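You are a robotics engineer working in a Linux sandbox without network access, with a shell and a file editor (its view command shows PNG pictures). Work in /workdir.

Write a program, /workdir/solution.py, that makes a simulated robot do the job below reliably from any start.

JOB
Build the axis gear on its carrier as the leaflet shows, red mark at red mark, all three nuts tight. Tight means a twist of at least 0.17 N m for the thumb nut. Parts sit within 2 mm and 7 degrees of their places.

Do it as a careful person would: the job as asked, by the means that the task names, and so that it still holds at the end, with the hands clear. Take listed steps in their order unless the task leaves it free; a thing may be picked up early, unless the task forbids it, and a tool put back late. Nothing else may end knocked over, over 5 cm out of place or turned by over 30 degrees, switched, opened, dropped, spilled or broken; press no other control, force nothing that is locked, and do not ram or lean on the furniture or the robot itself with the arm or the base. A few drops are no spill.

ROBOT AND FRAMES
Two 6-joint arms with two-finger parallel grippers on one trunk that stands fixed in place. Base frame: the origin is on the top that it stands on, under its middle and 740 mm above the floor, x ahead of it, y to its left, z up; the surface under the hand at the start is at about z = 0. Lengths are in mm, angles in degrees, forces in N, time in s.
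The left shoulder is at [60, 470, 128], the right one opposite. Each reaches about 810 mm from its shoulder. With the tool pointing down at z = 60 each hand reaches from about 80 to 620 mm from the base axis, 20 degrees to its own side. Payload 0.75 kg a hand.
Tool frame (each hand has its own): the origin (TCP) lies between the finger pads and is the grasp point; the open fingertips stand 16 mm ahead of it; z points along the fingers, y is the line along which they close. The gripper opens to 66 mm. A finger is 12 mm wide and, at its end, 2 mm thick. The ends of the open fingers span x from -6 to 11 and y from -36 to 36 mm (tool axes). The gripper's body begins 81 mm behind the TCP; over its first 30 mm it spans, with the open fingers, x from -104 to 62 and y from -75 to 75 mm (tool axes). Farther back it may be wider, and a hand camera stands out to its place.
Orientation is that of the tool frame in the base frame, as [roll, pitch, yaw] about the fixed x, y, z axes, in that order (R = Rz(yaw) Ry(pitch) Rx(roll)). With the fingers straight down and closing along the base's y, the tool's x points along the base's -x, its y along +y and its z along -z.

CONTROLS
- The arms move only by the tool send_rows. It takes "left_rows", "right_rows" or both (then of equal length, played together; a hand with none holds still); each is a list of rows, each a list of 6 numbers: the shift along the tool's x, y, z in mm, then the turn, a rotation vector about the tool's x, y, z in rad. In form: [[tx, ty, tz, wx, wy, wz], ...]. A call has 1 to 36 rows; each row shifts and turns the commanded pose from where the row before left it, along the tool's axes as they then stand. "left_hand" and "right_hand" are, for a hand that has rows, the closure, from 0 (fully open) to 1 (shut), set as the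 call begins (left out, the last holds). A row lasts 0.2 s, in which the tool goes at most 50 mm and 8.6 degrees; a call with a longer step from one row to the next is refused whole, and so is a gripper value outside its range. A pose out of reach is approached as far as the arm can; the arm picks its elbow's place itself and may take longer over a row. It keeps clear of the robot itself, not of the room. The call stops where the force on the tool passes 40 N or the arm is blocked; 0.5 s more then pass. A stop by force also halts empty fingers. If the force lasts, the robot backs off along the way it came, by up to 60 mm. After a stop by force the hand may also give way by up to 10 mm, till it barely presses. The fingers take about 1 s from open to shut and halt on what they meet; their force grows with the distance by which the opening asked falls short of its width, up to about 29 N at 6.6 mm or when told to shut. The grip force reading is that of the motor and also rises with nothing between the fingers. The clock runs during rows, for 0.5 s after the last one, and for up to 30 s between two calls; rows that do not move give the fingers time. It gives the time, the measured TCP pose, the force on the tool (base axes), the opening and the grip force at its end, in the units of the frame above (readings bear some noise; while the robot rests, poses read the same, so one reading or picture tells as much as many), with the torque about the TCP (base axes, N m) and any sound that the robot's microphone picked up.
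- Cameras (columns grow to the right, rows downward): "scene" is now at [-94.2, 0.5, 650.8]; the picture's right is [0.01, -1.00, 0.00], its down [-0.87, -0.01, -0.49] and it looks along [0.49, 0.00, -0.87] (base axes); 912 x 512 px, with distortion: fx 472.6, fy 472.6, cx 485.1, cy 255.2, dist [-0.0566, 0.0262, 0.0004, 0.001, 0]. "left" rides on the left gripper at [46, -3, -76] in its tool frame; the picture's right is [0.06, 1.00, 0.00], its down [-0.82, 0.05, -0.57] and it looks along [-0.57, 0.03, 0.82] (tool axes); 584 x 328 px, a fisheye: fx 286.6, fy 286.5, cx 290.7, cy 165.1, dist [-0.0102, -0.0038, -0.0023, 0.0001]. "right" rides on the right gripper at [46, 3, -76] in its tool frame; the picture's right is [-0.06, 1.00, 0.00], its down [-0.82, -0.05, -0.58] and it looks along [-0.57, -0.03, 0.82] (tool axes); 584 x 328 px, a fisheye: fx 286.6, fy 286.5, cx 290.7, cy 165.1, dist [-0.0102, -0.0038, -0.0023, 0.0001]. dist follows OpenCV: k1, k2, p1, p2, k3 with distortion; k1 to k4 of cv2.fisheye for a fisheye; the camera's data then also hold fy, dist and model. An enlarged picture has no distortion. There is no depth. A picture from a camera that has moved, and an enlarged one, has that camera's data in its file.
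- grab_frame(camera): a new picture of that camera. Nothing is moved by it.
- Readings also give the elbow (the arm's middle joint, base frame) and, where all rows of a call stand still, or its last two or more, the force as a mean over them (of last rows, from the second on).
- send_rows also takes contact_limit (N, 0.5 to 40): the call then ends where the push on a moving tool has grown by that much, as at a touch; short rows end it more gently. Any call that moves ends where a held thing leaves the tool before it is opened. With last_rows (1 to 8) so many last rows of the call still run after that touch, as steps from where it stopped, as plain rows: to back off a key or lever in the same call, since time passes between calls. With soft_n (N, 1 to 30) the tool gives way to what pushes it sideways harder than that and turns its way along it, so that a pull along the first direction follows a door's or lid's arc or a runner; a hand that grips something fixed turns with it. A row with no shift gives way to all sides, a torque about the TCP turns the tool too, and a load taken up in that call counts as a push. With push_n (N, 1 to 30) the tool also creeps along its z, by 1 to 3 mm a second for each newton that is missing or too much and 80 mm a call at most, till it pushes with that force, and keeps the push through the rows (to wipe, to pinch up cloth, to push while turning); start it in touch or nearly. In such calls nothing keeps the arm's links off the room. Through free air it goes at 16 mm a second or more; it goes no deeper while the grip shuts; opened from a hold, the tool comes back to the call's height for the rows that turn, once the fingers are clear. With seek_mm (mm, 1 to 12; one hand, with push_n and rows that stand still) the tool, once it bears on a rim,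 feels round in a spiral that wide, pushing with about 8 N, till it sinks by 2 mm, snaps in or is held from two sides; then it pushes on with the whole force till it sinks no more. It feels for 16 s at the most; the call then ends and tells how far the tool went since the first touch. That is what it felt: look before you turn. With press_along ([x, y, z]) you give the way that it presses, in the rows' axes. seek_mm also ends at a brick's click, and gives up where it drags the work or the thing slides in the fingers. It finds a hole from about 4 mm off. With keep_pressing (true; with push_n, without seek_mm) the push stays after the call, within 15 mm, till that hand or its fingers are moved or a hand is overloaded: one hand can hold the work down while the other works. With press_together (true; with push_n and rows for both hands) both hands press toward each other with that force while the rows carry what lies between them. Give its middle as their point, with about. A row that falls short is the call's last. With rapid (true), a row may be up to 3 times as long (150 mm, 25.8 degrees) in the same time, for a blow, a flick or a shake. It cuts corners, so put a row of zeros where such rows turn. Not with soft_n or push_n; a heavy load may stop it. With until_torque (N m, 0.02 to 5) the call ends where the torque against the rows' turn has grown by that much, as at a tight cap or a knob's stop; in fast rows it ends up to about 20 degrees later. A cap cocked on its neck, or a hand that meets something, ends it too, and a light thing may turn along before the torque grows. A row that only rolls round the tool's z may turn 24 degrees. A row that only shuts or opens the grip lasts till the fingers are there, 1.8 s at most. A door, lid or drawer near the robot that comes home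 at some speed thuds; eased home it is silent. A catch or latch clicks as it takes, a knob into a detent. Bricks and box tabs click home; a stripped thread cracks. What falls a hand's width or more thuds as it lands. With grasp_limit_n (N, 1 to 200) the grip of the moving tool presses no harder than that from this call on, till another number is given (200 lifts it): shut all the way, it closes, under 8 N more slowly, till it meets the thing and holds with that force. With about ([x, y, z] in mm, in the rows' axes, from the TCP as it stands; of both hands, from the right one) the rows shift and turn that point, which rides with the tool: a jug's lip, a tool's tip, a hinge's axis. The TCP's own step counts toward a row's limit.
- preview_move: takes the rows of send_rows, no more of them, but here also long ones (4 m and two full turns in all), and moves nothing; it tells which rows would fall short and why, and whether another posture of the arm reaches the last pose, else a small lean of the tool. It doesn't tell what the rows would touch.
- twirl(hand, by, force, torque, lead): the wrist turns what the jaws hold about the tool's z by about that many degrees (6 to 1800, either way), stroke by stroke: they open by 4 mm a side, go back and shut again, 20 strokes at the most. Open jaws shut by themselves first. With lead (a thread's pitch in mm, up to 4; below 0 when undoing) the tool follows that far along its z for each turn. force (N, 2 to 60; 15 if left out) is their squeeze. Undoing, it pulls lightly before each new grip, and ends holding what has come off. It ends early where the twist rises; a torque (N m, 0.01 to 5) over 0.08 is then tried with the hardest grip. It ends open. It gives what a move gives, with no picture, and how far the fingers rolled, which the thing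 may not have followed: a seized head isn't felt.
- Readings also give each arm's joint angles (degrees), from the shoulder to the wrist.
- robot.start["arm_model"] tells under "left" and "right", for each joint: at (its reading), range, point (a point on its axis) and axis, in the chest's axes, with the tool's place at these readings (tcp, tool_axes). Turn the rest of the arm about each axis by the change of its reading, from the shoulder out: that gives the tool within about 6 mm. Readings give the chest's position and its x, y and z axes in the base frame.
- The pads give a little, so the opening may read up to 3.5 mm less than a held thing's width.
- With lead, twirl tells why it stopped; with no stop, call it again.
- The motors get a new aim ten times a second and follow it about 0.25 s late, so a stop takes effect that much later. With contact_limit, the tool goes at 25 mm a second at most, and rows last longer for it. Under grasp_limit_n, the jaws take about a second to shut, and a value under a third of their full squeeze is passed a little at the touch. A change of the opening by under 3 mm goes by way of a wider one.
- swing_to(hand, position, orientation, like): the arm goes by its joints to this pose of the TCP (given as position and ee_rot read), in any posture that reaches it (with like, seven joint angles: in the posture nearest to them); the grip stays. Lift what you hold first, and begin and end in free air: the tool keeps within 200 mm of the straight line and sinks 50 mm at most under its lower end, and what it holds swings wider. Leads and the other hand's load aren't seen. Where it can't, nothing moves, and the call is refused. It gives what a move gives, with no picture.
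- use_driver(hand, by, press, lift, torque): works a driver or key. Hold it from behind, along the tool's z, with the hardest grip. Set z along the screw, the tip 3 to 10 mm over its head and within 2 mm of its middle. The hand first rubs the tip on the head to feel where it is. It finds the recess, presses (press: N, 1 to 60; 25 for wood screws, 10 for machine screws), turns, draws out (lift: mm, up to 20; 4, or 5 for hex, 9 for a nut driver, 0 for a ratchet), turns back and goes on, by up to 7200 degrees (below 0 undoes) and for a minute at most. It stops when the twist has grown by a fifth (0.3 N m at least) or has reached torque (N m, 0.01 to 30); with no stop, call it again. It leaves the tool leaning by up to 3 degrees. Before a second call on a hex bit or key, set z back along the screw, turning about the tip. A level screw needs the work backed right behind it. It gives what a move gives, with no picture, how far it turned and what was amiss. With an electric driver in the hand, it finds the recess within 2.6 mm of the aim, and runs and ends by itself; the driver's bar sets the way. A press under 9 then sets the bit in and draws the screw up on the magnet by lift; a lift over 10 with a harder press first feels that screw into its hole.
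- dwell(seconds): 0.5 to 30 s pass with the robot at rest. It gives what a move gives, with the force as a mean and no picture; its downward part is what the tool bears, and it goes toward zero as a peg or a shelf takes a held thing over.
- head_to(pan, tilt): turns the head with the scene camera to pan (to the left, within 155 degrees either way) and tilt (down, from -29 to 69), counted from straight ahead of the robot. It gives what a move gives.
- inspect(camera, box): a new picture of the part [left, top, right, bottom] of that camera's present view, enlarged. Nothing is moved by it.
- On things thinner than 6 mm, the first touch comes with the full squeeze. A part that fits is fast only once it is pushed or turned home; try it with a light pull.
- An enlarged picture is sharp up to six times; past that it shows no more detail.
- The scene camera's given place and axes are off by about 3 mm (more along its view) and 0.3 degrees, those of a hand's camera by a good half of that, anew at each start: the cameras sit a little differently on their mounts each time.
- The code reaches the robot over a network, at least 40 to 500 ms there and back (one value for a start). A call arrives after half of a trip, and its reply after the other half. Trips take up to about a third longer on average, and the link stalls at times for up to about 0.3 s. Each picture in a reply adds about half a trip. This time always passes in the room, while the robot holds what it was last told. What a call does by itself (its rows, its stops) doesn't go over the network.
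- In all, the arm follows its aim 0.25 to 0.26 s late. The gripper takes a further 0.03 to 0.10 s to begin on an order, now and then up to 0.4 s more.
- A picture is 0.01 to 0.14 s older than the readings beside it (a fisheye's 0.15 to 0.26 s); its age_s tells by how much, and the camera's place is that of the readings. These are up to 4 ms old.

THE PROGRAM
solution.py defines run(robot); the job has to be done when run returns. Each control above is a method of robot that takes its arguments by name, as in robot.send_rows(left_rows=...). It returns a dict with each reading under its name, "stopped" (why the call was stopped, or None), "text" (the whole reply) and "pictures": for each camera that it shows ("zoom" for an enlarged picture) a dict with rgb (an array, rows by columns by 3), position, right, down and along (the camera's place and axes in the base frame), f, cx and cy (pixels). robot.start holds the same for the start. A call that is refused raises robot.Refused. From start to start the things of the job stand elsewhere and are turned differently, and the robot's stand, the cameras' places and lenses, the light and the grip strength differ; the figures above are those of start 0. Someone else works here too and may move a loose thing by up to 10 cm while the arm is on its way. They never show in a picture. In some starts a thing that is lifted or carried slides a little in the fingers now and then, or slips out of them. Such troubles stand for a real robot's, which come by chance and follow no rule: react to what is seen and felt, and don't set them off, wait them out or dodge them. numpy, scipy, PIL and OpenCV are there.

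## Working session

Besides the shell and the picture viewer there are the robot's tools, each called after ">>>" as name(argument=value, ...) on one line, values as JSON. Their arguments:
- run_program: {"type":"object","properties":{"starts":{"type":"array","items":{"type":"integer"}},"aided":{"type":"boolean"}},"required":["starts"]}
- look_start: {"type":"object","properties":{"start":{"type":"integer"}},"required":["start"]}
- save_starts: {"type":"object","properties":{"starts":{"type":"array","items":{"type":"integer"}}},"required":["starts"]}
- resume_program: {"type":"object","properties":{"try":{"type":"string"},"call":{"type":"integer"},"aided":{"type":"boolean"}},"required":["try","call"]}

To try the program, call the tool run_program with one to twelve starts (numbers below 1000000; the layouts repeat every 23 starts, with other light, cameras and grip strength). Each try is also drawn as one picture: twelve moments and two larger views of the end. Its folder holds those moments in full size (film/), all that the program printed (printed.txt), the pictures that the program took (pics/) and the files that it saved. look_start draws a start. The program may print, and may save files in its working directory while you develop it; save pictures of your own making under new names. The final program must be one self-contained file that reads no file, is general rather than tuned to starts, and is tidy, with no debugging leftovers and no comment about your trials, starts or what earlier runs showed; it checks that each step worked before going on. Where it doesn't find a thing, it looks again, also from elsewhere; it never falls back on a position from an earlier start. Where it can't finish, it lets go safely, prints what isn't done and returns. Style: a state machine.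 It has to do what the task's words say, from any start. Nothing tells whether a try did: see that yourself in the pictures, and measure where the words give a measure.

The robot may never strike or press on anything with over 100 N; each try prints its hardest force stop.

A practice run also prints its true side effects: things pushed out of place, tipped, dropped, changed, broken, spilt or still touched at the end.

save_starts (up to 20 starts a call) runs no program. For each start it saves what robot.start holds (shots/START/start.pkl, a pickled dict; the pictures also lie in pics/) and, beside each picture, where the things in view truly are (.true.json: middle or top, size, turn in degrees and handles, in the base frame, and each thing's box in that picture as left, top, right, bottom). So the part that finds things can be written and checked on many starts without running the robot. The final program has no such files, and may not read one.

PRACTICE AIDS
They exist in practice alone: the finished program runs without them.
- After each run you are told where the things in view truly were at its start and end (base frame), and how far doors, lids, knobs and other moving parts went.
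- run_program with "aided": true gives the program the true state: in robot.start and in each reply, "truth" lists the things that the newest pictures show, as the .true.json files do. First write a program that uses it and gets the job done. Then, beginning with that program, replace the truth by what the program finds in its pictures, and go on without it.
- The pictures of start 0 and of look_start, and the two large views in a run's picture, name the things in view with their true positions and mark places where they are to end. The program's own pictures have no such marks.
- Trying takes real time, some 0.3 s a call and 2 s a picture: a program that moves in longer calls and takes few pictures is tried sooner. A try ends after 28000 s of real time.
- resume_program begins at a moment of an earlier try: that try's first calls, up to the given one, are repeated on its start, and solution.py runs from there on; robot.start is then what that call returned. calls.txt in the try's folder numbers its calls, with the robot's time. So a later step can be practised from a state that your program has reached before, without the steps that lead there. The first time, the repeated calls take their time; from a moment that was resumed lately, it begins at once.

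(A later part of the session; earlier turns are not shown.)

```bash
cd /workdir; cat src/f_arm.py
```

```text
# ---------------------------------------------------------------- arms

UPPER_ARM, FOREARM, HAND_LENGTH = float(np.hypot(300, 60)), 300.0, 200.0
KINK = bearing([300, 60])
JOINT_RANGE = np.array([[-170, -98, 24, -60, 15, -166], [170, 66, 170, 60, 120, 166]], float)
JAW = 66.0
DOWNWARD = np.diag([-1.0, 1.0, -1.0])
STILL = [0.0] * 6
PIVOT = np.array([4.0, 0.0, 0.0])
RUN_UP = np.array([0.85, 1.0, 1.0, -1.3, 1.2, 1.6])
SAG = np.array([[0, 0, 0], [0.03, -0.9, 0], [-0.75, 0.35, 0], [0, 0, 0.2], [0.2, -0.4, 0], [0, 0, 0]])
DRAG = np.array([0.22, 0.35, 0.48, 0.15, 0.2, 0.3])
DOUBT = 1.5


# Cross-sections of a finger: z, x from and to, and y from and to (outward from its pad).
FINGER = np.array([[15.5, -0.5, 9.7, 0, 2], [0, -5.5, 12, 0, 8], [-20, -13, 17, 1.5, 17], [-43, -22, 23, 4, 24],
                   [-55, -26, 28, 6, 27], [-72, -26, 28, 6, 27]])


def finger_section(z, side, opening, margin=0.0):
    """Corners, in the tool frame, of a finger's cross-section."""
    x0, x1, y0, y1 = (np.interp(-z, -FINGER[:, 0], FINGER[:, k]) + margin * (-1) ** k for k in (1, 2, 3, 4))
    return np.array([[x, side * (opening / 2 + y), z] for x, y in ((x0, y0), (x1, y0), (x1, y1), (x0, y1))])


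def tool_pose(place, yaw=0.0, lean=0.0):
    """Fingers down, the camera looking along yaw; lean swings the fingertips that way."""
    return frame(place, turn([0, 0, yaw]) @ turn([0, -lean, 0]) @ DOWNWARD)


def raised(T, height):
    return frame(T[:3, 3] + UP * height, T[:3, :3])


def lag(q, way):
    """How far the command must lie beyond joints q that arrive briskly from the given side."""
    reach = UPPER_ARM * np.sin(np.radians(q[1] + KINK)) + FOREARM * np.sin(np.radians(q[1] + q[2]))
    return SAG @ [1, reach / 500, q[3] / 30] + DRAG * way


class Arm:
    """One arm. Joint vectors are in the motors' readings; poses are true ones unless called read.

    Mishaps are the poses for which the arm was bound when something went wrong in the present step.
    """
    ERROR_SPREAD = np.array([0.7, 0.7, 0.7, 3, 3, 3, 6, 6, 4, 2, 2, 2, 0.25, 0.25, 0.25])

    def __init__(self, robot, side):
        self.robot, self.side = robot, side
        self.sign = 1 if side == 'right' else -1
        self.shoulder = SHOULDERS[side]
        self.errors = np.zeros(15)
        self.sightings, self.mishaps, self.off_centre = [], [], 0.0
        self.take(robot.start)
        self.bound = self.read
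        self.lens = robot.start['pictures'][side]
        self.mount = inv(self.read) @ View(self.lens).T
        self.closure, self.wall, self.habit = 0.0, np.inf, np.zeros(6)
        self.forget()
        self.lose_track()

    # kinematics

    def forward(self, q):
        s = self.sign
        base = turn([0, 0, s * q[0]])
        fore = base @ turn([0, q[1] + q[2], 0])
        hand = fore @ turn([0, 0, s * q[3]]) @ turn([0, q[4], 0]) @ turn([0, 0, s * q[5]])
        elbow = self.shoulder + base @ turn([0, q[1] + KINK, 0])[:, 2] * UPPER_ARM
        return frame(elbow + fore[:, 2] * FOREARM + hand[:, 2] * HAND_LENGTH, hand)

    def backward(self, T):
        """Joints of the elbow-up posture at T, or None."""
        wrist = T[:3, 3] - HAND_LENGTH * T[:3, 2] - self.shoulder
        cosine = (wrist @ wrist - UPPER_ARM ** 2 - FOREARM ** 2) / (2 * UPPER_ARM * FOREARM)
        if abs(cosine) > 1:
            return None
        bend = np.arccos(cosine)
        upper = bearing([wrist[2], norm(wrist[:2])]) - bearing([UPPER_ARM + FOREARM * cosine, FOREARM * np.sin(bend)])
        q = [bearing(wrist), upper - KINK, np.degrees(bend) + KINK]
        hand = (turn([0, 0, q[0]]) @ turn([0, q[1] + q[2], 0])).T @ T[:3, :3]
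        q += [bearing(hand[:, 2]), np.degrees(np.arccos(hand[2, 2])), bearing([-hand[2, 0], hand[2, 1]])]
        return np.array(q) * [self.sign, 1, 1, self.sign, 1, self.sign]

    def pose_at(self, q):
        return frame(self.errors[6:9]) @ self.forward(q + self.errors[:6]) @ frame([0, self.off_centre, 0])

    def camera_at(self, q, errors=None):
        errors = self.errors if errors is None else errors
        return nudge(frame(errors[6:9]) @ self.forward(q + errors[:6]) @ self.mount, errors[9:])

    def joints_for(self, T, roll=None):
        """Joints that bring the tool to T (or to its place and axis, with this roll); None if out of range."""
        q = self.backward(frame(-self.errors[6:9]) @ T @ frame([0, -self.off_centre, 0]))
        if q is None:
            return None
        q -= self.errors[:6]
        q[5] = wrap(q[5]) if roll is None else roll
        return q if self.allows(q) else None

    def allows(self, q):
        """Whether the joints are in range and the elbow keeps off the wall at this arm's side."""
        elbow = abs(self.shoulder[1]) - UPPER_ARM * np.sin(np.radians(q[1] + KINK)) * np.sin(np.radians(q[0]))
        return elbow < self.wall - 55 and ((q >= JOINT_RANGE[0]) & (q <= JOINT_RANGE[1])).all()

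    @property
    def pose(self):
        return self.pose_at(self.q)

    # readings

    def take(self, reply):
        side = self.side
        self.reply, self.width = reply, reply[side + '_grip_width']
        self.push, self.twist = reply[side + '_contact_force'][2], reply[side + '_torque'][2]
        axes = Rotation.from_euler('xyz', reply[side + '_ee_rot'], degrees=True).as_matrix()
        self.read = frame(reply[side + '_position'], axes)
        q = np.delete(reply[side + '_joint angles'], 2)
        T = self.forward(q)
        J = np.stack([step_between(T, self.forward(q + d)) / 0.01 for d in np.eye(6) * 0.01], 1)
        self.q = q + np.linalg.solve(J.T @ J + np.eye(6), J.T @ step_between(T, self.read))

    def look(self, place, radius):
        """A picture of the hand camera once the arm is at rest, enlarged to a ball of that radius."""
        self.take(self.robot.dwell(seconds=0.5))
        lens = View(self.lens)
        lens.T = self.camera_at(self.q)
        view = View(self.robot.inspect(camera=self.side, box=lens.box(place, radius))['pictures']['zoom'])
        view.q, view.offset = self.q, inv(self.forward(self.q) @ self.mount) @ view.T
        view.T = self.camera_at(view.q) @ view.offset
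        for side in (-1, 1):
            for levels in ((16.5, 0), (0, -20), (-20, -43), (-43, -55, -62)):
                view.cover(carry(self.pose, np.vstack([finger_section(z, side, self.width, 0.8) for z in levels])))
        return view

    def calibrate(self, view, seen, base):
        """Improves the arm's errors by a view that shows the base, whose pose is known, at the pose seen."""
        self.sightings.append((view.q, view.offset @ inv(view.T) @ seen))

        def misfit(errors):
            steps = [step_between(base, self.camera_at(q, errors) @ T) for q, T in self.sightings[-24:]]
            return np.r_[np.ravel(steps / np.array([0.5, 0.5, 0.7, 0.2, 0.2, 0.2])), errors / self.ERROR_SPREAD]
        self.errors = least_squares(misfit, self.errors, loss='soft_l1', f_scale=2.0, max_nfev=12).x

    # moves

    def solve(self, T, roll=None):
        q = self.joints_for(T, roll)
        if q is None:
            raise Trouble('a pose is out of reach')
        return q

    def line(self, start, goal, stride):
        """Joint vectors along the straight line from one to another, with a shorter first and last step."""
        A, B = self.pose_at(start), self.pose_at(goal)
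        swing = max(norm(step_between(A, B)[3:]), np.abs(goal - start)[[0, 5]].max())
        steps = max(norm(B[:3, 3] - A[:3, 3]) / stride, swing / min(stride / 2.5, 18))
        shares = np.r_[0.5, np.ones(int(steps)), 0.5] if steps > 0.6 else np.ones(1)
        path = []
        for k in np.cumsum(shares)[:-1] / shares.sum():
            z = unit(A[:3, 2] * (1 - k) + B[:3, 2] * k)
            y = unit(np.cross(z, [1, 0, 0]))
            T = frame(A[:3, 3] * (1 - k) + B[:3, 3] * k, np.c_[np.cross(y, z), y, z])
            between = start * (1 - k) + goal * k
            q = self.joints_for(T, between[5])
            path.append(between if q is None else q)
        return path + [goal]

    def path(self, poses, stride, start=None):
        """Joint vectors through the poses in straight lines, with a pause at each corner."""
        path = [self.aim if start is None else start]
        for q in map(self.solve, poses):
            if np.abs(q - path[-1]).max() > 0.01:
                path += path[1:][-1:] + self.line(path[-1], q, stride)
        return path[1:] or path

    def swoop(self, goal, rise, stride, beyond=0.0):
        """A path from rise above the goal down through it, on which each joint always arrives from the same side."""
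        heights = np.linspace(rise, -beyond, max(3, int((rise + beyond) / stride) + 1) + 1)
        down, bottom = np.array([self.solve(raised(goal, height)) for height in heights]), self.solve(goal)
        idle = np.abs(bottom - down[0]) < 0.6
        down[:, idle] = bottom[idle]
        here = self.pose_at(self.aim)
        short = goal[2, 3] + rise - here[2, 3]
        up = self.path([raised(here, short)], 25.0) if short > 3 else []
        return up + [down[0] - idle * RUN_UP * k for k in (1, 1, 0.67, 0.33)] + list(down)

    @property
    def roll(self):
        """The wrist's aim, counted clockwise from above."""
        return self.sign * self.aim[5]

    def orbit(self, places, rolls):
        """A path on which the upright hand has the middle of its pads at these places, with these rolls."""
        rolled = [self.solve(tool_pose(place), self.sign * roll) for place, roll in zip(places, rolls)]
        return [self.solve(frame(place, self.pose_at(q)[:3, :3]) @ frame(-PIVOT), q[5]) for place, q in zip(places, rolled)]

    def stroke(self, roll, sink):
        """A path that rolls the hand about its pads up to that roll, sinking meanwhile."""
        shares = np.linspace(0, 1, int(abs(roll - self.roll) / 23) + 2)[1:]
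        start = carry(self.pose_at(self.aim), PIVOT)
        return self.orbit(start - np.outer(shares, UP * sink), self.roll + shares * (roll - self.roll))

    def hop(self, place, roll):
        """A path that rolls the hand back through the air; its pads always come down on the place in the same way."""
        shares = np.linspace(0, 1, max(4, int(abs(roll + 92 - self.roll) / 23) + 1) + 1)[1:]
        start, back = carry(self.pose_at(self.aim), PIVOT), np.array([3, 2, 1, 0])
        rising = start + np.outer(np.minimum(1, shares * len(shares) / 3.5), place + UP * 12 - start)
        return self.orbit([*rising, *(place + np.outer(back, UP * 3.3))],
                          [*(self.roll + shares * (roll + 92 - self.roll)), *(roll + 23 * back)])

    def rows(self, path, dragging):
        """Rows that lead the joints along the path, each commanded ahead by its lag."""
        rows = []
        for q in path:
            self.way = np.where(np.abs(q - self.aim) > 0.04, np.sign(q - self.aim), self.way) * dragging
            self.aim = q
            goal = self.forward(q + lag(q, self.way) + self.trim)
            step = step_between(self.command, goal)
            for left in range(int(max(norm(step[:3]) / 120, norm(step[3:]) / 24)) + 1, 0, -1):
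                step = step_between(self.command, goal) / left
                rows.append([*map(float, step[:3]), *map(float, np.radians(step[3:]))])
                self.command = nudge(self.command, step)
        return rows

    def open_to(self, opening):
        """Sets the opening that the next call begins with."""
        self.closure = float(np.clip(1 - opening / JAW, 0, 1))

    def play(self, rows, **options):
        """Plays the rows. Tells whether nothing stopped them."""
        for first in range(0, len(rows), 36):
            orders = {self.side + '_rows': rows[first:first + 36], self.side + '_hand': self.closure}
            self.take(self.robot.send_rows(**orders, **options))
            if self.reply['stopped'] or 'out of reach' in self.reply['text']:
                self.lose_track()
                return False
        return True

    def follow(self, path, dragging=True, **options):
        self.parked = False
        rows = self.rows(path, dragging)
        long = any(norm(np.array(row[:3])) > 49 or norm(np.array(row[3:])) > 0.147 for row in rows)
        return self.play(rows, rapid=bool(long), **options)

    def go(self, path, dragging=True):
        if not self.follow(path, dragging):
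            raise Trouble(f'the {self.side} arm fell short: {self.reply["stopped"] or "out of reach"}')

    def grip(self, opening):
        self.open_to(opening)
        self.play([STILL])

    def lose_track(self):
        """Guesses the command from where the arm stands, after a call that left it unknown."""
        self.way, self.on_track, self.parked = np.zeros(6), False, False
        self.aim = np.clip(self.q, JOINT_RANGE[0] + 1, JOINT_RANGE[1] - 1)
        self.command = self.forward(self.q + lag(self.q, self.way) + self.trim)

    def regain_track(self):
        """Makes the command known again by naming a pose outright. The hand must be in free air."""
        T = self.forward(self.aim + lag(self.aim, self.way) + self.trim)
        angles = Rotation.from_matrix(T[:3, :3]).as_euler('xyz', degrees=True)
        self.take(self.robot.swing_to(hand=self.side, position=T[:3, 3].tolist(), orientation=angles.tolist(),
                                      like=np.insert(self.aim, 2, 0).tolist()))
        self.command, self.on_track = T, True

    def miss(self, point):
        """How far a point of the tool has come to rest from its aim."""
        return carry(self.pose, point) - carry(self.pose_at(self.aim), point)

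    def forget(self, doubt=DOUBT):
        """Drops the trim, which holds for one place only; doubt is how far the next miss counts against its scatter."""
        self.trim, self.doubt = self.habit, doubt

    def mend(self):
        """Takes what the joints fell short of their aim into the next command, and a share of it into all later ones."""
        short, gain = self.aim - self.q, self.doubt / (self.doubt + 1)
        if self.doubt == DOUBT:
            self.habit = self.habit + 0.3 * np.clip(short, -1, 1)
        self.trim, self.doubt = self.trim + gain * short, gain + 0.15
```

```bash
cd /workdir; cat src/e_room.py
```

```text
# ---------------------------------------------------------------- the table and what stands on it

HUES = {'wood': (0, 0), 'grey': (-0.18, 0.27), 'gold': (0.09, -0.74), 'blue': (-0.61, 0.84),
        'red': (0.93, 0.15), 'green': (-1.05, -0.24)}
COLOUR_BITS = {colour: 1 << k for k, colour in enumerate([*HUES, 'black'])}
SHOULDERS = {'left': np.array([60.0, 470.0, 128.0]), 'right': np.array([60.0, -470.0, 128.0])}
OWN_POSTS = np.array([[x, y, radius, top] for x, y, _ in SHOULDERS.values() for radius, top in ((103, 5), (71, 175))]
                     + [[0, 0, 56, 12], [0, 0, 46, 92], [0, 0, 24, 700]])
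TRAY_HOLES_Z = 4.0
SLOPES = spots(20, 1) * 0.03


def upright(T, z=None):
    """T stood straight, at the height z if that is given."""
    return frame([T[0, 3], T[1, 3], T[2, 3] if z is None else z], yaw=yaw_of(T))


def colours_of(view, wood):
    """For each pixel, a bit for each colour that it may show, judged against the wood. Dull steel and shiny black overlap."""
    shade = np.log((cv2.GaussianBlur(view.rgb.astype(np.float32), (0, 0), 1.0) + 4) / np.float32(wood + 4))
    hue, light = shade[..., [0, 2]] - shade[..., 1:2], shade[..., 1]
    nearest = np.argmin([norm(hue - np.float32(known)) for known in HUES.values()], 0)
    masks = {colour: nearest == k for k, colour in enumerate(HUES)}
    masks['black'], masks['grey'] = masks['grey'] & (light < -0.45), masks['grey'] & (light > -0.9)
    return sum(mask * np.uint8(COLOUR_BITS[colour]) for colour, mask in masks.items())


def close_colours(view):
    """The colours of a hand camera's view, whose warmest quarter is taken to be wood."""
    rgb = view.rgb[::4, ::4].reshape(-1, 3).astype(float)
    warmth = (rgb[:, 0] - rgb[:, 2]) / (rgb[:, 1] + 30) - view.covered[::4, ::4].ravel()
    return colours_of(view, np.median(rgb[warmth >= np.percentile(warmth, 75)], 0))


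def coloured(view, colour, points):
    """Whether each point shows that colour."""
    pixels = view.project(points)
    return (view.sample(pixels, view.colours, cv2.INTER_NEAREST) & COLOUR_BITS[colour] > 0) & view.inside(pixels)


def streak(view, kind, T):
    """The pose near T of a shiny lying rod, whose edges are lost in reflections, by the streak of its colour; or None."""
    half = np.array([kind.part.height / 2, kind.part.radius])
    around = level(grid(*(half + [9, 6]), 0.7), 1.3 * half[1])
    for _ in range(4):
        hits = coloured(view, kind.colour, carry(T, around))
        points = around[hits, :2] @ [1, 1j]
        if len(points) < 50:
            return None
        middle = points.mean()
        T = T @ frame([middle.real, middle.imag, 0], yaw=np.angle(((points - middle) ** 2).sum(), deg=True) / 2)
    off = np.abs(around[:, :2])
    core, ends, halo = (off < half * [1, 0.4]).all(1), off[:, 0] > 0.7 * half[0], (off > half + 3).any(1)
    return T if min(hits[core].mean(), hits[core & ends].mean() + 0.1) - 3 * hits[halo].mean() > 0.55 else None


def turned_to_mark(views, T):
    """The ring's pose turned by whole holes so that its red mark lies at -x, and how plain the mark is."""
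    marks = np.array([heading(180 + a) * 65 + UP * 25 for a in np.arange(-2.5, 2.6, 0.5)])
    poses = [nudge(T, [0, 0, 0, 0, 0, k * RING.period]) for k in range(7)]
    redness = np.zeros(7)
    for view in views:
        pixels = view.project(np.array([carry(pose, marks) for pose in poses]))
        rgb = view.sample(pixels, view.rgb).astype(float) + 4
        red = np.log(rgb[..., 0] * rgb[..., 2] / rgb[..., 1] ** 2)
        redness = np.maximum(redness, ((red - np.median(red)) * view.inside(pixels)).max(1))
    return poses[redness.argmax()], np.diff(np.sort(redness))[-1]


class Thing:
    """A thing of a kind at its pose T."""

    def __init__(self, kind, T, score=1.0):
        self.kind, self.T, self.score = kind, T, score

    @property
    def place(self):
        return self.T[:3, 3]

    @property
    def middle(self):
        return carry(self.T, UP * self.kind.height / 2)

    @property
    def hull(self):
        return carry(self.T, self.kind.shape.points)

    @property
    def posts(self):
        if self.kind is LEAFLET:
            points = carry(self.T, level(grid(148.5, 207.5, 20) + [148.5, 0]))
            return np.c_[points[:, :2], np.full(len(points), 10.0), points[:, 2] + 10]
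        own = self.kind.shape.posts
        tops = carry(self.T, own[:, [0, 1, 3]])
        return np.c_[tops[:, :2], own[:, 2], tops[:, 2]]

    def matches(self, other):
        return other.kind is self.kind and norm(other.place - self.place) < 5

    def clashes(self, other):
        a, b = self.posts, other.posts
        return (norm(a[:, None, :2] - b[:, :2]) < a[:, 2:3] + b[:, 2] - 4).any()


class Room:
    """What is known of the table: the base, the fixed things, the loose parts and those built in.

    Mirages are parts that a close look did not bear out.
    """

    def __init__(self):
        self.base = self.camera_error = None
        self.fixtures, self.loose, self.built = [], [], []
        self.strangers, self.sides = np.zeros((0, 4)), {}
        self.mirages = []

    @property
    def things(self):
        return [self.base] + self.fixtures + self.loose + self.built

    def posts(self, without=None):
        return np.vstack([OWN_POSTS, self.strangers] + [thing.posts for thing in self.things if thing is not without])

    def floor(self, points):
        """How high the table, the tray or the base with its ring is at these points."""
        supports = [thing for thing in [self.base] + self.fixtures + self.built[:1] if thing.kind is not LEAFLET]
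        tops = [(thing.kind.shape.top(carry(inv(thing.T), points)), thing.place[2]) for thing in supports]
        return np.max([(top > 0) * (top + z) for top, z in tops], 0)

    def rest(self, kind, T):
        """The pose in which a part comes to rest at T's place and turn. A flat one may lie aslant across an edge."""
        T = upright(T, 0)
        if kind not in FLAT:
            z = self.floor(T[None, :3, 3])[0]
            return upright(T, z if kind in FALLEN else TRAY_HOLES_Z * np.isclose(z, TRAY.height))
        sole = carry(T, kind.sole)
        middles = (self.floor(sole) - SLOPES @ (sole - T[:3, 3]).T).max(1)
        k = (middles + 0.1 * norm(SLOPES)).argmin()
        return frame(T[:3, 3] + UP * middles[k], turn(np.degrees(np.cross(unit(SLOPES[k] + UP), UP))) @ T[:3, :3])

    def rests(self, kind, T, eye):
        """The poses in which a part may rest that looks from eye as if it stood on the table at T."""
        ray, heights = eye - carry(T, UP * kind.height / 2), np.arange(3, 22, 3)
        poses = [self.rest(kind, frame(ray * z / ray[2]) @ T) for z in heights]
        poses = [pose for pose, z in zip(poses, heights) if abs(pose[2, 3] - z) < 2]
        return poses if self.floor(T[None, :3, 3]).any() else poses + [T]

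    @contextlib.contextmanager
    def moved(self, part, thing):
        """The room as it would be with that thing in the part's stead."""
        loose = self.loose
        self.loose = [thing if other is part else other for other in loose]
        yield
        self.loose = loose

    def has_loose(self, kind):
        return any(part.kind.part is kind and not any(map(part.matches, self.mirages)) for part in self.loose)

    def on_base(self, thing):
        return norm((thing.place - self.base.place)[:2]) < RING.radius

    def screens(self, place, reach, without=None):
        """The bodies near a place, which may hide what is looked for there."""
        return [(thing.kind.shape, thing.T) for thing in self.things
                if thing is not without and norm(thing.place[:2] - place[:2]) < reach + thing.kind.radius]

    def assembly(self):
        """The base with the parts built in, as bodies in its frame."""
        return BASE.body + [(thing.kind.shape, inv(self.base.T) @ thing.T) for thing in self.built]


class Search:
    """Finds loose parts in some views; each view is searched at its share of the places on the table."""
    TABLE = level(grid(355, 600, 1.5) + [305, 0])

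    def __init__(self, room, views):
        self.room, self.views = room, views
        places = self.TABLE[(self.TABLE[:, 1] < room.sides['left']) & (self.TABLE[:, 1] > -room.sides['right'])]
        places = places[norm(places - room.base.place) > 80]
        off_middle = np.array([np.abs(view.project(places + UP * 15) / view.size - 0.5).max(1) for view in views])
        self.shares = [places[(off_middle.min(0) < 0.5) & (off_middle.argmin(0) == k)] for k in range(len(views))]

    def showing(self, kind, T):
        """The views that show a part at T."""
        return [view for view in self.views if view.inside(view.project(carry(T, kind.face))).any()]

    def candidates(self, kind):
        """Everything that looks like a part of this kind."""
        found = []
        cell = 3 if kind.radius > 15 else 1.5
        for view, places in zip(self.views, self.shares):
            places = places[::1 if cell < 2 else 3]
            places = places[coloured(view, kind.colour, places[:, None] + kind.face[::6]).any(1)]
            places = places[coloured(view, kind.colour, places[:, None] + kind.face[::2]).mean(1) > 0.55]
            if len(places):
                for score, T in sweep(view, kind.body, spun(frame(), kind.yaws), places, cell, count=8, apart=kind.radius * 1.5):
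                    for pose in self.room.rests(kind, T, view.T[:3, 3]) if score > 0.2 else []:
                        found += self.closer(view, kind, pose)
        return found

    def closer(self, view, kind, T):
        """A list with the part near T, if a closer study bears it out."""
        lying = streak(view, kind, T) if kind in SHINY_RODS else None
        if lying is not None:
            return [Thing(kind, lying, 0.58)]
        near = sweep(view, kind.body, spun(T, [0] if kind.radius > 30 else kind.yaws), spots(6, 1), 1)
        if not near or near[0][0] < 0.3:
            return []
        views, aslant = self.showing(kind, T), lean_of(T) > 1
        spread = [3, 3, *((1, 4, 4) if aslant else (0.3, 0.1, 0.1)), 8 if kind.period else 0.01]
        fit = Fit(views, kind.body, near[0][1], spread, widths=(1.5, 0.7))
        T = fit.T if aslant else upright(fit.T, T[2, 3])
        score = max((score for other in views for score, _ in sweep(other, kind.body, [T], spots(0, 1), 1)), default=0)
        face = np.max([coloured(other, kind.colour, carry(T, kind.face)) for other in views or [view]], 0)
        face &= view.in_sight(carry(T, kind.face), [(thing.kind.shape, thing.T) for thing in self.room.built])
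        if score < 0.45 or face.mean() < 0.5:
            return []
        return [Thing(kind, turned_to_mark(views, T)[0] if kind is RING else T, score)]

    def add_parts(self, wanted):
        """Adds to the loose parts, the plainest first, till there are as many of each sort as are wanted."""
        room = self.room
        kinds = [kind for kind in [*dict.fromkeys(wanted), *FALLEN] if kind.part in wanted]
        found = [thing for kind in kinds for thing in self.candidates(kind)]
        for thing in found:
            thing.score -= 0.05 * (thing.kind in FALLEN or lean_of(thing.T) > 1) + 0.12 * sum(map(thing.matches, room.mirages))
        for thing in sorted(found, key=lambda thing: -thing.score):
            taken = [other for other in room.loose if other.kind.part is thing.kind.part]
            if len(taken) < wanted.count(thing.kind.part) and thing.score > 0.3 and not any(map(thing.clashes, room.loose)):
                room.loose.append(thing)
        return found


class Glance(Search):
    """A search in one picture of a hand camera."""

    def __init__(self, room, view):
        for thing in room.things:
            if thing.kind is not TRAY:
                view.cover(thing.hull)
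        view.colours = close_colours(view)
        super().__init__(room, [view])

    def find_part(self, kind):
        """Adds one more part of that sort, if one is to be seen. It is then no stranger any more."""
        room, known = self.room, len(self.room.loose)
        self.add_parts([kind] * (1 + sum(thing.kind.part is kind for thing in room.loose)))
        for part in room.loose[known:]:
            room.strangers = room.strangers[norm(room.strangers[:, :2] - part.place[:2]) > kind.radius + kind.height + 10]


class Survey(Search):
    """A search of the whole table, in a picture of the scene camera and enlarged tiles of it."""
    TILES = [np.array([x, y, 15.0]) for x in (70, 275, 500) for y in (-400, -135, 135, 400)]

    def __init__(self, room, whole, tiles):
        self.room, self.whole, self.views = room, whole, tiles
        wood = np.median(whole.sample(whole.project(level(grid(200, 400, 15) + [300, 0])), whole.rgb), 0)
        if room.base is None:
            self.find_base()
        for view in [whole] + tiles:
            view.T, view.colours = inv(room.camera_error) @ view.T, colours_of(view, wood)
            for x, y, radius, top in OWN_POSTS[OWN_POSTS[:, 3] > 10]:
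                view.cover(np.vstack([level(circle(radius, (x - back, y)), z) for back in (0, 99) for z in (0, min(top, 120))]))
        self.find_sides()
        self.find_fixtures()
        super().__init__(room, tiles)
        self.shares = [places[whole.inside(whole.project(places))] for places in self.shares]

    def find_base(self):
        """Finds the base, and by it how far the camera's given pose is off."""
        found = sweep(self.whole, BASE.body, spun(frame([290, 0, 0]), range(-18, 19, 6)), spots(240, 4), 4, count=3, apart=30)
        spread = [5, 5, 4, 0.3, 0.3, 5]
        for _, start in found:
            rough = Fit([self.whole], BASE.body, start, spread, widths=(4, 2, 1))
            fit = Fit(self.views, BASE.body, rough.T, spread, widths=(4, 2, 1, 0.5))
            if fit.share > 0.3:
                self.room.base = Thing(BASE, upright(fit.T, 0))
                self.room.camera_error = fit.T @ inv(self.room.base.T)
                return
        raise Trouble('the base is not to be seen')

    def find_fixtures(self):
        self.room.fixtures = []
        beside = frame(self.room.base.place + [0, -240, 0])
        for score, T in sweep(self.whole, TRAY.body, spun(beside, range(-24, 25, 3)), spots(120, 4), 4):
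            fit = Fit(self.views, TRAY.body, T, [5, 5, 0.3, 0.1, 0.1, 5], widths=(4, 2, 1))
            if fit.share > 0.3:
                self.room.fixtures.append(Thing(TRAY, upright(fit.T, 0), fit.share))
        leaning = [T @ frame(axes=turn([0, -63, 0])) for T in spun(frame([520, 0, 2]), range(-24, 25, 3))]
        for score, T in sweep(self.whole, LEAFLET.body, leaning, level(grid(110, 280, 7)), 7):
            fit = Fit([self.whole], LEAFLET.body, T, [3, 9, 9, 4, 2, 2], widths=(8, 4, 2))
            self.room.fixtures.append(Thing(LEAFLET, fit.T, score))
            self.whole.cover(self.room.fixtures[-1].hull)

    def find_sides(self):
        """How far the table reaches to either side; a wall may stand there."""
        rows = np.array([[[x, y, 0.0] for y in range(0, 1000, 5)] for x in range(300, 601, 30)])
        for side, sign in (('left', 1), ('right', -1)):
            wood = coloured(self.whole, 'wood', rows * [1, sign, 1])
            stretch = cv2.erode(wood.astype(np.uint8), np.ones((1, 7), np.uint8))
            self.room.sides[side] = np.median((stretch * rows[..., 1]).max(1)) + 15

    def find_parts(self, wanted):
        """Finds the loose parts anew, but for those on the base."""
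        self.room.loose = [thing for thing in self.room.loose if self.room.on_base(thing)]
        return self.add_parts(wanted)

    def find_lodged(self, kind, last):
        """Adds a flat part that has fallen on other things, on the base or near its last place, if one is to be seen."""
        room, found = self.room, []
        screens, toward = room.screens(room.base.place, 0), unit(self.whole.T[:3, 3] - room.base.place)
        places = np.vstack([spots(110, 5) + room.base.place, spots(80, 5) + last]) + UP * 35
        if kind is not RING:
            places = places[np.argsort(-coloured(self.whole, kind.colour, places[:, None] + kind.face).mean(1))[:100]]
        slants = [frame(axes=turn(tilt)) for tilt in spots(50, 10) if turn(tilt)[:, 2] @ toward > 0.4]
        poses = [T for slant in slants for T in spun(slant, [0] if kind is RING else kind.yaws[::2])]
        for _, T in sweep(self.whole, kind.body, poses, places, 4, count=12, apart=8):
            views = self.showing(kind, T)
            for widths in ((5, 3, 1.5), (2, 1, 0.5)):
                T = max(spun(T, kind.yaws), key=lambda pose: Fit(views, kind.body, pose, [0] * 6, screens, widths[-1:]).share)
                fit = Fit(views, kind.body, T, [6, 6, 15, 10, 10, 10], screens, widths)
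                T = fit.T
            if fit.share > 0.42 and T[:3, 2] @ toward > 0.3:
                found.append(Thing(kind, turned_to_mark(views, T)[0] if kind is RING else T, fit.share))
        room.loose += sorted(found, key=lambda thing: thing.score)[-1:]

    def find_strangers(self):
        """Posts for whatever else is not wood, as tall as the picture allows."""
        view = self.whole
        for thing in self.room.things:
            view.cover(np.vstack([thing.hull + shift for shift in spots(7, 7)]))
        for x, y, radius, top in OWN_POSTS:
            view.cover(np.vstack([level(circle(1.1 * radius + 10, (x, y)), z) for z in (0, min(top, 175))]))
        places = level(grid(290, 600, 9) + [330, 0])
        heights = np.arange(0, 91, 6)
        pixels = view.project(places[:, None] + heights[:, None] * UP)
        solid = ~coloured(view, 'wood', places[:, None] + heights[:, None] * UP) & view.inside(pixels)
        tops = np.cumprod(solid, 1).sum(1) * 6.0
        self.room.strangers = np.c_[places[:, :2], np.full(len(places), 7.0), tops][tops > 6]
```

```bash
cd /workdir; cat src/a_geometry.py src/b_shapes.py src/c_parts.py
```

```text
import contextlib
import functools

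import numpy as np
import cv2
from scipy.optimize import least_squares
from scipy.spatial.transform import Rotation

UP = np.array([0.0, 0.0, 1.0])


# ---------------------------------------------------------------- geometry

def turn(vector):
    """Rotation matrix of a rotation vector given in degrees."""
    return cv2.Rodrigues(np.radians(np.asarray(vector, float)))[0]


def turn_of(matrix):
    """Rotation vector, in degrees, of a rotation matrix."""
    return np.degrees(Rotation.from_matrix(matrix[:3, :3]).as_rotvec())


def frame(place=(0, 0, 0), axes=None, yaw=0.0):
    T = np.eye(4)
    T[:3, :3] = turn([0, 0, yaw]) if axes is None else axes
    T[:3, 3] = place
    return T


def inv(T):
    return frame(-T[:3, :3].T @ T[:3, 3], T[:3, :3].T)


def carry(T, points):
    return np.asarray(points, float) @ T[:3, :3].T + T[:3, 3]


def nudge(T, step):
    """T shifted (mm) and turned (degrees) in its own axes."""
    return T @ frame(step[:3], turn(step[3:]))


def step_between(A, B):
    D = inv(A) @ B
    return np.r_[D[:3, 3], turn_of(D)]


def norm(v):
    return np.linalg.norm(v, axis=-1)


def unit(v):
    v = np.asarray(v, float)
    return v / np.maximum(norm(v), 1e-12)[..., None]


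def wrap(angle, period=360.0):
    return (angle + period / 2) % period - period / 2


def heading(angle):
    return np.array([np.cos(np.radians(angle)), np.sin(np.radians(angle)), 0.0])


def bearing(v):
    return float(np.degrees(np.arctan2(v[1], v[0])))


def level(points, z=0.0):
    return np.c_[points[:, :2], np.full(len(points), z)]


def yaw_of(T):
    return bearing([T[0, 0] + T[1, 1], T[1, 0] - T[0, 1]])


def lean_of(T):
    return float(np.degrees(np.arccos(np.clip(T[2, 2], -1, 1))))


class Trouble(Exception):
    """A step did not go as planned."""
# ---------------------------------------------------------------- shapes

def circle(radius, centre=(0, 0), count=96):
    a = (np.arange(count) + 0.5) * 2 * np.pi / count
    return np.c_[np.cos(a), np.sin(a)] * radius + np.asarray(centre)[:2]


def rectangle(half_x, half_y):
    return np.array([[-1, -1], [1, -1], [1, 1], [-1, 1]], float) * [half_x, half_y]


def dee(radius, flat, centre=(0, 0)):
    outline = circle(radius)
    outline[:, 1] = np.maximum(outline[:, 1], -flat)
    return outline + centre


def resample(outline, spacing, least=16):
    """Evenly spaced points of a closed outline, with their tangents."""
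    closed = np.vstack([outline, outline[:1]])
    s = np.r_[0, np.cumsum(norm(np.diff(closed, axis=0)))]
    count = max(least, int(s[-1] / spacing))
    at = (np.arange(count) + 0.5) * s[-1] / count

    def point(t):
        return np.c_[np.interp(t % s[-1], s, closed[:, 0]), np.interp(t % s[-1], s, closed[:, 1])]
    return point(at), unit(point(at + 0.4) - point(at - 0.4))


class Shape:
    """A body made of upright slabs, with the edges that a camera can see on it.

    Its posts (x, y, radius, top) are a coarse stand-in that the hand keeps clear of.
    """
    CELL = 0.25

    def __init__(self, spacing):
        self.spacing = spacing
        self.points, self.tangents, self.posts = np.zeros((0, 3)), np.zeros((0, 3)), np.zeros((0, 4))
        self.walls, self.slabs = [], []

    def edge(self, outline, z):
        p, t = resample(outline, self.spacing)
        self.points = np.vstack([self.points, np.c_[p, np.full(len(p), z)]])
        self.tangents = np.vstack([self.tangents, np.c_[t, np.zeros(len(p))]])

    def slab(self, outline, z0, z1, holes=()):
        low, high = outline.min(0) - 1, outline.max(0) + 1
        mask = np.zeros(np.ceil((high - low) / self.CELL).astype(int)[::-1] + 1, np.uint8)
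        for loop, value in [(outline, 1)] + [(hole, 0) for hole in holes]:
            cv2.fillPoly(mask, [np.round((loop - low) / self.CELL * 16).astype(np.int32)], value, shift=4)
        mask = cv2.erode(mask, cv2.getStructuringElement(cv2.MORPH_ELLIPSE, (5, 5)))
        self.slabs.append((np.r_[low, z0 + 0.3], np.r_[high, z1 - 0.3], mask.astype(bool)))

    def column(self, outline, z0, z1, holes=()):
        """A slab whose outline is seen against what lies behind it."""
        count = max(2, int((z1 - z0) / self.spacing))
        p, t = resample(outline, 0.5, 64)
        self.walls.append((p, np.c_[t[:, 1], -t[:, 0]], z0 + (np.arange(count) + 0.5) * (z1 - z0) / count))
        self.slab(outline, z0, z1, holes)

    def block(self, outline, z0, z1, holes=()):
        """A column with sharp edges."""
        self.column(outline, z0, z1, holes)
        self.edge(outline, z0)
        for loop in [outline, *holes]:
            self.edge(loop, z1)

    def post(self, places, radius, top):
        for place in np.atleast_2d(places):
            self.posts = np.vstack([self.posts, [place[0], place[1], radius, top]])

    def edges(self, eye):
        """Points and directions of the edges and of the outline as seen from eye."""
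        points, tangents = [self.points], [self.tangents]
        for p, n, heights in self.walls:
            facing = ((eye[:2] - p) * n).sum(1) > 0
            for i in np.flatnonzero(facing != np.roll(facing, 1)):
                points.append(np.c_[np.tile((p[i] + p[i - 1]) / 2, (len(heights), 1)), heights])
                tangents.append(np.tile(UP, (len(heights), 1)))
        return np.vstack(points), np.vstack(tangents)

    def top(self, points):
        """How high the body reaches at the places of the points."""
        tops = np.zeros(len(points))
        for low, high, mask in self.slabs:
            cell = np.clip(np.round((points[:, :2] - low[:2]) / self.CELL).astype(int), 0, np.array(mask.shape[::-1]) - 1)
            tops = np.maximum(tops, mask[cell[:, 1], cell[:, 0]] * (high[2] + 0.3))
        return tops

    def hides(self, points, eye):
        """Which of the points lie behind this body."""
        hidden = np.zeros(len(points), bool)
        ray = eye - points
        ray[np.abs(ray) < 1e-9] = 1e-9
        for low, high, mask in self.slabs:
            a, b = (low - points) / ray, (high - points) / ray
            enter = np.maximum(np.minimum(a, b).max(1), 0)
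            leave = np.minimum(np.maximum(a, b).min(1), 1)
            k = np.flatnonzero((enter < leave) & ~hidden)
            if len(k):
                t = enter[k, None] + (leave - enter)[k, None] * np.linspace(0, 1, 16)
                cell = np.round((points[k, None, :2] + t[..., None] * ray[k, None, :2] - low[:2]) / self.CELL).astype(int)
                hidden[k] = mask[cell[..., 1], cell[..., 0]].any(1)
        return hidden


class Tipped:
    """A round shape that is put in another pose."""

    def __init__(self, shape, pose):
        self.shape, self.pose, self.points = shape, pose, carry(pose, shape.points)
        radius, length = shape.posts[0, 2:]
        axis = carry(pose, np.outer(np.linspace(0.15, 0.85, 6), UP * length))
        self.posts = np.c_[axis[:, :2], np.tile([radius, self.points[:, 2].max()], (6, 1))]

    def edges(self, eye):
        points, tangents = self.shape.edges(carry(inv(self.pose), eye))
        return carry(self.pose, points), tangents @ self.pose[:3, :3].T

    def hides(self, points, eye):
        back = inv(self.pose)
        return self.shape.hides(carry(back, points), carry(back, eye))
# ---------------------------------------------------------------- parts
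# Each part's frame lies under its middle and has the base's axes when it is in place; the red marks are at -x.

MIDDLE = np.zeros(3)
STUDS = [heading(a) * 28 for a in (0, 120, 240)]
DISC_HOLES = [heading(a) * 28 for a in range(0, 360, 60)]
PIN_HOLES = [heading(k * 360 / 7 - 90) * 52 for k in range(7)]
THROW = 3.0
SEAT_Z, BOSS_Z, COVER_Z, NUT_Z, SHAFT_Z, STUD_Z = 17.0, 31.2, 65.7, 71.3, 77.0, 81.0


def grid(half_x, half_y, spacing):
    x, y = (np.linspace(-half, half, int(2 * half / spacing) + 2) for half in (half_x, half_y))
    return np.stack(np.meshgrid(x, y), -1).reshape(-1, 2)


def base_shape():
    s = Shape(3.0)
    s.block(rectangle(80, 80), 0, 6)
    s.edge(circle(68), SEAT_Z)
    s.slab(circle(68), 6, SEAT_Z)
    s.edge(circle(41), BOSS_Z - 1.5)
    s.edge(circle(39.5), BOSS_Z)
    s.slab(circle(41), SEAT_Z, BOSS_Z - 1.2)
    for corner in rectangle(68, 68):
        s.edge(circle(4.15, corner), 9.5)
    s.spacing = 1.5
    for stud in STUDS:
        s.edge(circle(3, stud), STUD_Z)
        s.column(circle(4, stud), BOSS_Z, STUD_Z - 1)
    s.edge(dee(5.9, 4.0), SHAFT_Z)
    s.column(dee(6, 4.1), BOSS_Z, SHAFT_Z)
    s.post(grid(68, 68, 18), 14, 9.5)
    s.post(MIDDLE, 68, SEAT_Z)
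    s.post(MIDDLE, 41, BOSS_Z)
    s.post(MIDDLE, 6, SHAFT_Z)
    s.post(STUDS, 4, STUD_Z)
    return s


def tray_shape():
    s = Shape(3.0)
    s.block(rectangle(65, 110), 0, 14.5)
    s.post(grid(54, 99, 16), 13, 14.5)
    return s


def leaflet_shape():
    s = Shape(6.0)
    s.edge(rectangle(148.5, 207.5) + [148.5, 0], 0)
    return s


def ring_shape():
    s = Shape(2.5)
    holes = [circle(6.35, place) for place in PIN_HOLES]
    s.block(circle(67.45), 0, 25, [circle(62.5)])
    s.edge(circle(41.3), 14)
    s.edge(circle(41.3), 0)
    s.slab(circle(64), 0, 14, [circle(41.3)] + holes)
    s.spacing = 1.5
    for hole in holes:
        s.edge(hole, 14)
    s.post(MIDDLE, 67.5, 14)
    s.post(circle(65, count=80), 2.8, 25)
    return s


def hole_shape():
    s = Shape(0.5)
    s.edge(circle(6.35), 14)
    return s


def cam_shape(side):
    s = Shape(1.0)
    hole = dee(6.4, 4.35, (0, -side * THROW))
    s.block(circle(12.8), 0, 9.8, [hole])
    s.edge(hole, 0)
    s.post(MIDDLE, 12.8, 10)
    return s


def disc_shape(side):
    t = np.linspace(0, 2 * np.pi, 360, endpoint=False)
    track = 52.8 * np.exp(1j * t) - side * 2.9 * np.exp(7j * t)
    normal = 52.8 * np.exp(1j * t) - 7 * side * 2.9 * np.exp(7j * t)
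    outline = track - 7.45 * normal / np.abs(normal)
    s = Shape(2.0)
    s.block(np.c_[outline.real, outline.imag], 0, 10, [circle(13.35)] + [circle(10.4, place) for place in DISC_HOLES])
    s.post(MIDDLE, 43, 10)
    s.post([heading(a + 15 + 15 * side) * 30 for a in range(0, 360, 60)], 18.5, 10)
    return s


def rod_shape(radius, length, chamfer, bore=(), lying=False):
    s = Shape(0.8)
    end = [(radius, chamfer), (radius - chamfer, 0), *bore]
    for r, inward in end:
        s.edge(circle(r), length - inward)
    for r, inward in end if lying else end[:1]:
        s.edge(circle(r), inward + 0.1)
    s.column(circle(radius), chamfer, length - chamfer)
    s.post(MIDDLE, radius, length)
    return s


def sleeve_shape(lying=False):
    return rod_shape(6.94, 34, 1.0, [(4.95, 0), (4.28, 0.7)], lying)


def pin_shape(lying=False):
    return rod_shape(5.94, 48, 1.5, [], lying)


def cover_shape():
    s = Shape(1.5)
    outline = cv2.convexHull(np.vstack([circle(10.8, stud) for stud in STUDS]).astype(np.float32))[:, 0]
    s.block(outline.astype(float), 0.3, 5.4, [circle(5.0, stud) for stud in STUDS])
    s.edge(circle(10.4), 21)
    s.edge(circle(7.3), 21)
    s.column(circle(11), 6, 20.3)
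    s.post(MIDDLE, 25, 6)
    s.post(STUDS + [0.6 * stud for stud in STUDS], 12, 6)
    s.post(MIDDLE, 11, 21)
    return s


def nut_shape():
    s = Shape(1.0)
    s.block(circle(10.9), 16.4, 27.5)
    s.edge(circle(5.1), 28)
    s.edge(circle(6.95), 0.3)
    s.edge(circle(5.0), 0.3)
    s.column(circle(6.95), 0.3, 16.8)
    s.post(MIDDLE, 11, 28)
    return s


class Kind:
    """A sort of part. Its colour shows on the face (radius, height); it looks the same every period degrees."""

    def __init__(self, name, shape, colour, face, period=0.0):
        self.name, self.shape, self.colour, self.period = name, shape, colour, period
        self.face = np.c_[circle(face[0], count=12), np.full(12, face[1])]
        self.radius, self.height = norm(shape.points[:, :2]).max(), shape.points[:, 2].max()
        self.body = [(shape, np.eye(4))]
        self.part, self.righted, self.pose = self, self, np.eye(4)
        self.yaws = np.arange(0, period or 1, min(30.0, (200 if self.radius > 30 else 300) / self.radius))

    def sole(self):
        """Points of a flat part on which it can rest."""
        points = level(grid(self.radius, self.radius, self.radius / 12))
        return points[self.shape.top(points) > 0]


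class Fallen(Kind):
    """A part that lies on its side or stands on its head; one carry can bring it to the state righted."""

    def __init__(self, state, righted, shape, pose, face, period):
        part = righted.part
        super().__init__(f'{state} {part.name}', Tipped(shape, pose), part.colour, face, period)
        self.part, self.righted, self.pose = part, righted, pose


def on_its_side(kind, slant=0.0):
    return frame([-kind.height / 2, 0, kind.radius - 17 * np.sin(np.radians(slant))], turn([0, 90 - slant, 0]))


BASE = Kind('base', base_shape(), 'black', (55, SEAT_Z), 360)
TRAY = Kind('tray', tray_shape(), 'grey', (40, 14.5), 180)
LEAFLET = Kind('leaflet', leaflet_shape(), 'grey', (1, 0), 360)
RING = Kind('ring', ring_shape(), 'grey', (44, 14), 360 / 7)
HOLE = Kind('pin hole', hole_shape(), 'black', (3, 14))
GOLD_CAM = Kind('gold cam', cam_shape(-1), 'gold', (11.3, 9.8), 360)
BLACK_CAM = Kind('black cam', cam_shape(1), 'black', (11.3, 9.8), 360)
BLUE_DISC = Kind('blue disc', disc_shape(-1), 'blue', (15.5, 10), 60)
RED_DISC = Kind('red disc', disc_shape(1), 'red', (15.5, 10), 60)
SLEEVE = Kind('sleeve', sleeve_shape(), 'gold', (5.6, 34))
PIN = Kind('pin', pin_shape(), 'grey', (2.8, 48))
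COVER = Kind('cover', cover_shape(), 'green', (9, 21), 120)
NUT = Kind('thumb nut', nut_shape(), 'black', (8, 28))
LYING_SLEEVE = Fallen('lying', SLEEVE, sleeve_shape(True), on_its_side(SLEEVE), (3, 13), 180)
LYING_PIN = Fallen('lying', PIN, pin_shape(True), on_its_side(PIN), (2, 11), 180)
LYING_NUT = Fallen('lying', NUT, NUT.shape, on_its_side(NUT), (3, 17), 360)
SLANTING_NUT = Fallen('slanting', NUT, NUT.shape, on_its_side(NUT, 13.5), (3, 17), 360)
INVERTED_NUT = Fallen('inverted', LYING_NUT, NUT.shape, frame(UP * NUT.height, turn([0, 180, 0])), (8, 12), 0)
FLAT = [RING, GOLD_CAM, BLACK_CAM, BLUE_DISC, RED_DISC, COVER]
SHINY_RODS = [LYING_SLEEVE, LYING_PIN]
FALLEN = SHINY_RODS + [LYING_NUT, SLANTING_NUT, INVERTED_NUT]

# The leaflet's steps: each part with its seat in the base's frame.
STEPS = ([(RING, UP * SEAT_Z),
          (GOLD_CAM, [0, -THROW, BOSS_Z]), (BLUE_DISC, [0, -THROW, BOSS_Z]),
          (BLACK_CAM, [0, THROW, BOSS_Z + 10]), (RED_DISC, [0, THROW, BOSS_Z + 10])]
         + [(SLEEVE, stud + UP * BOSS_Z) for stud in STUDS]
         + [(PIN, hole + UP * SEAT_Z) for hole in PIN_HOLES]
         + [(COVER, UP * COVER_Z)]
         + [(NUT, stud + UP * NUT_Z) for stud in STUDS])
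```

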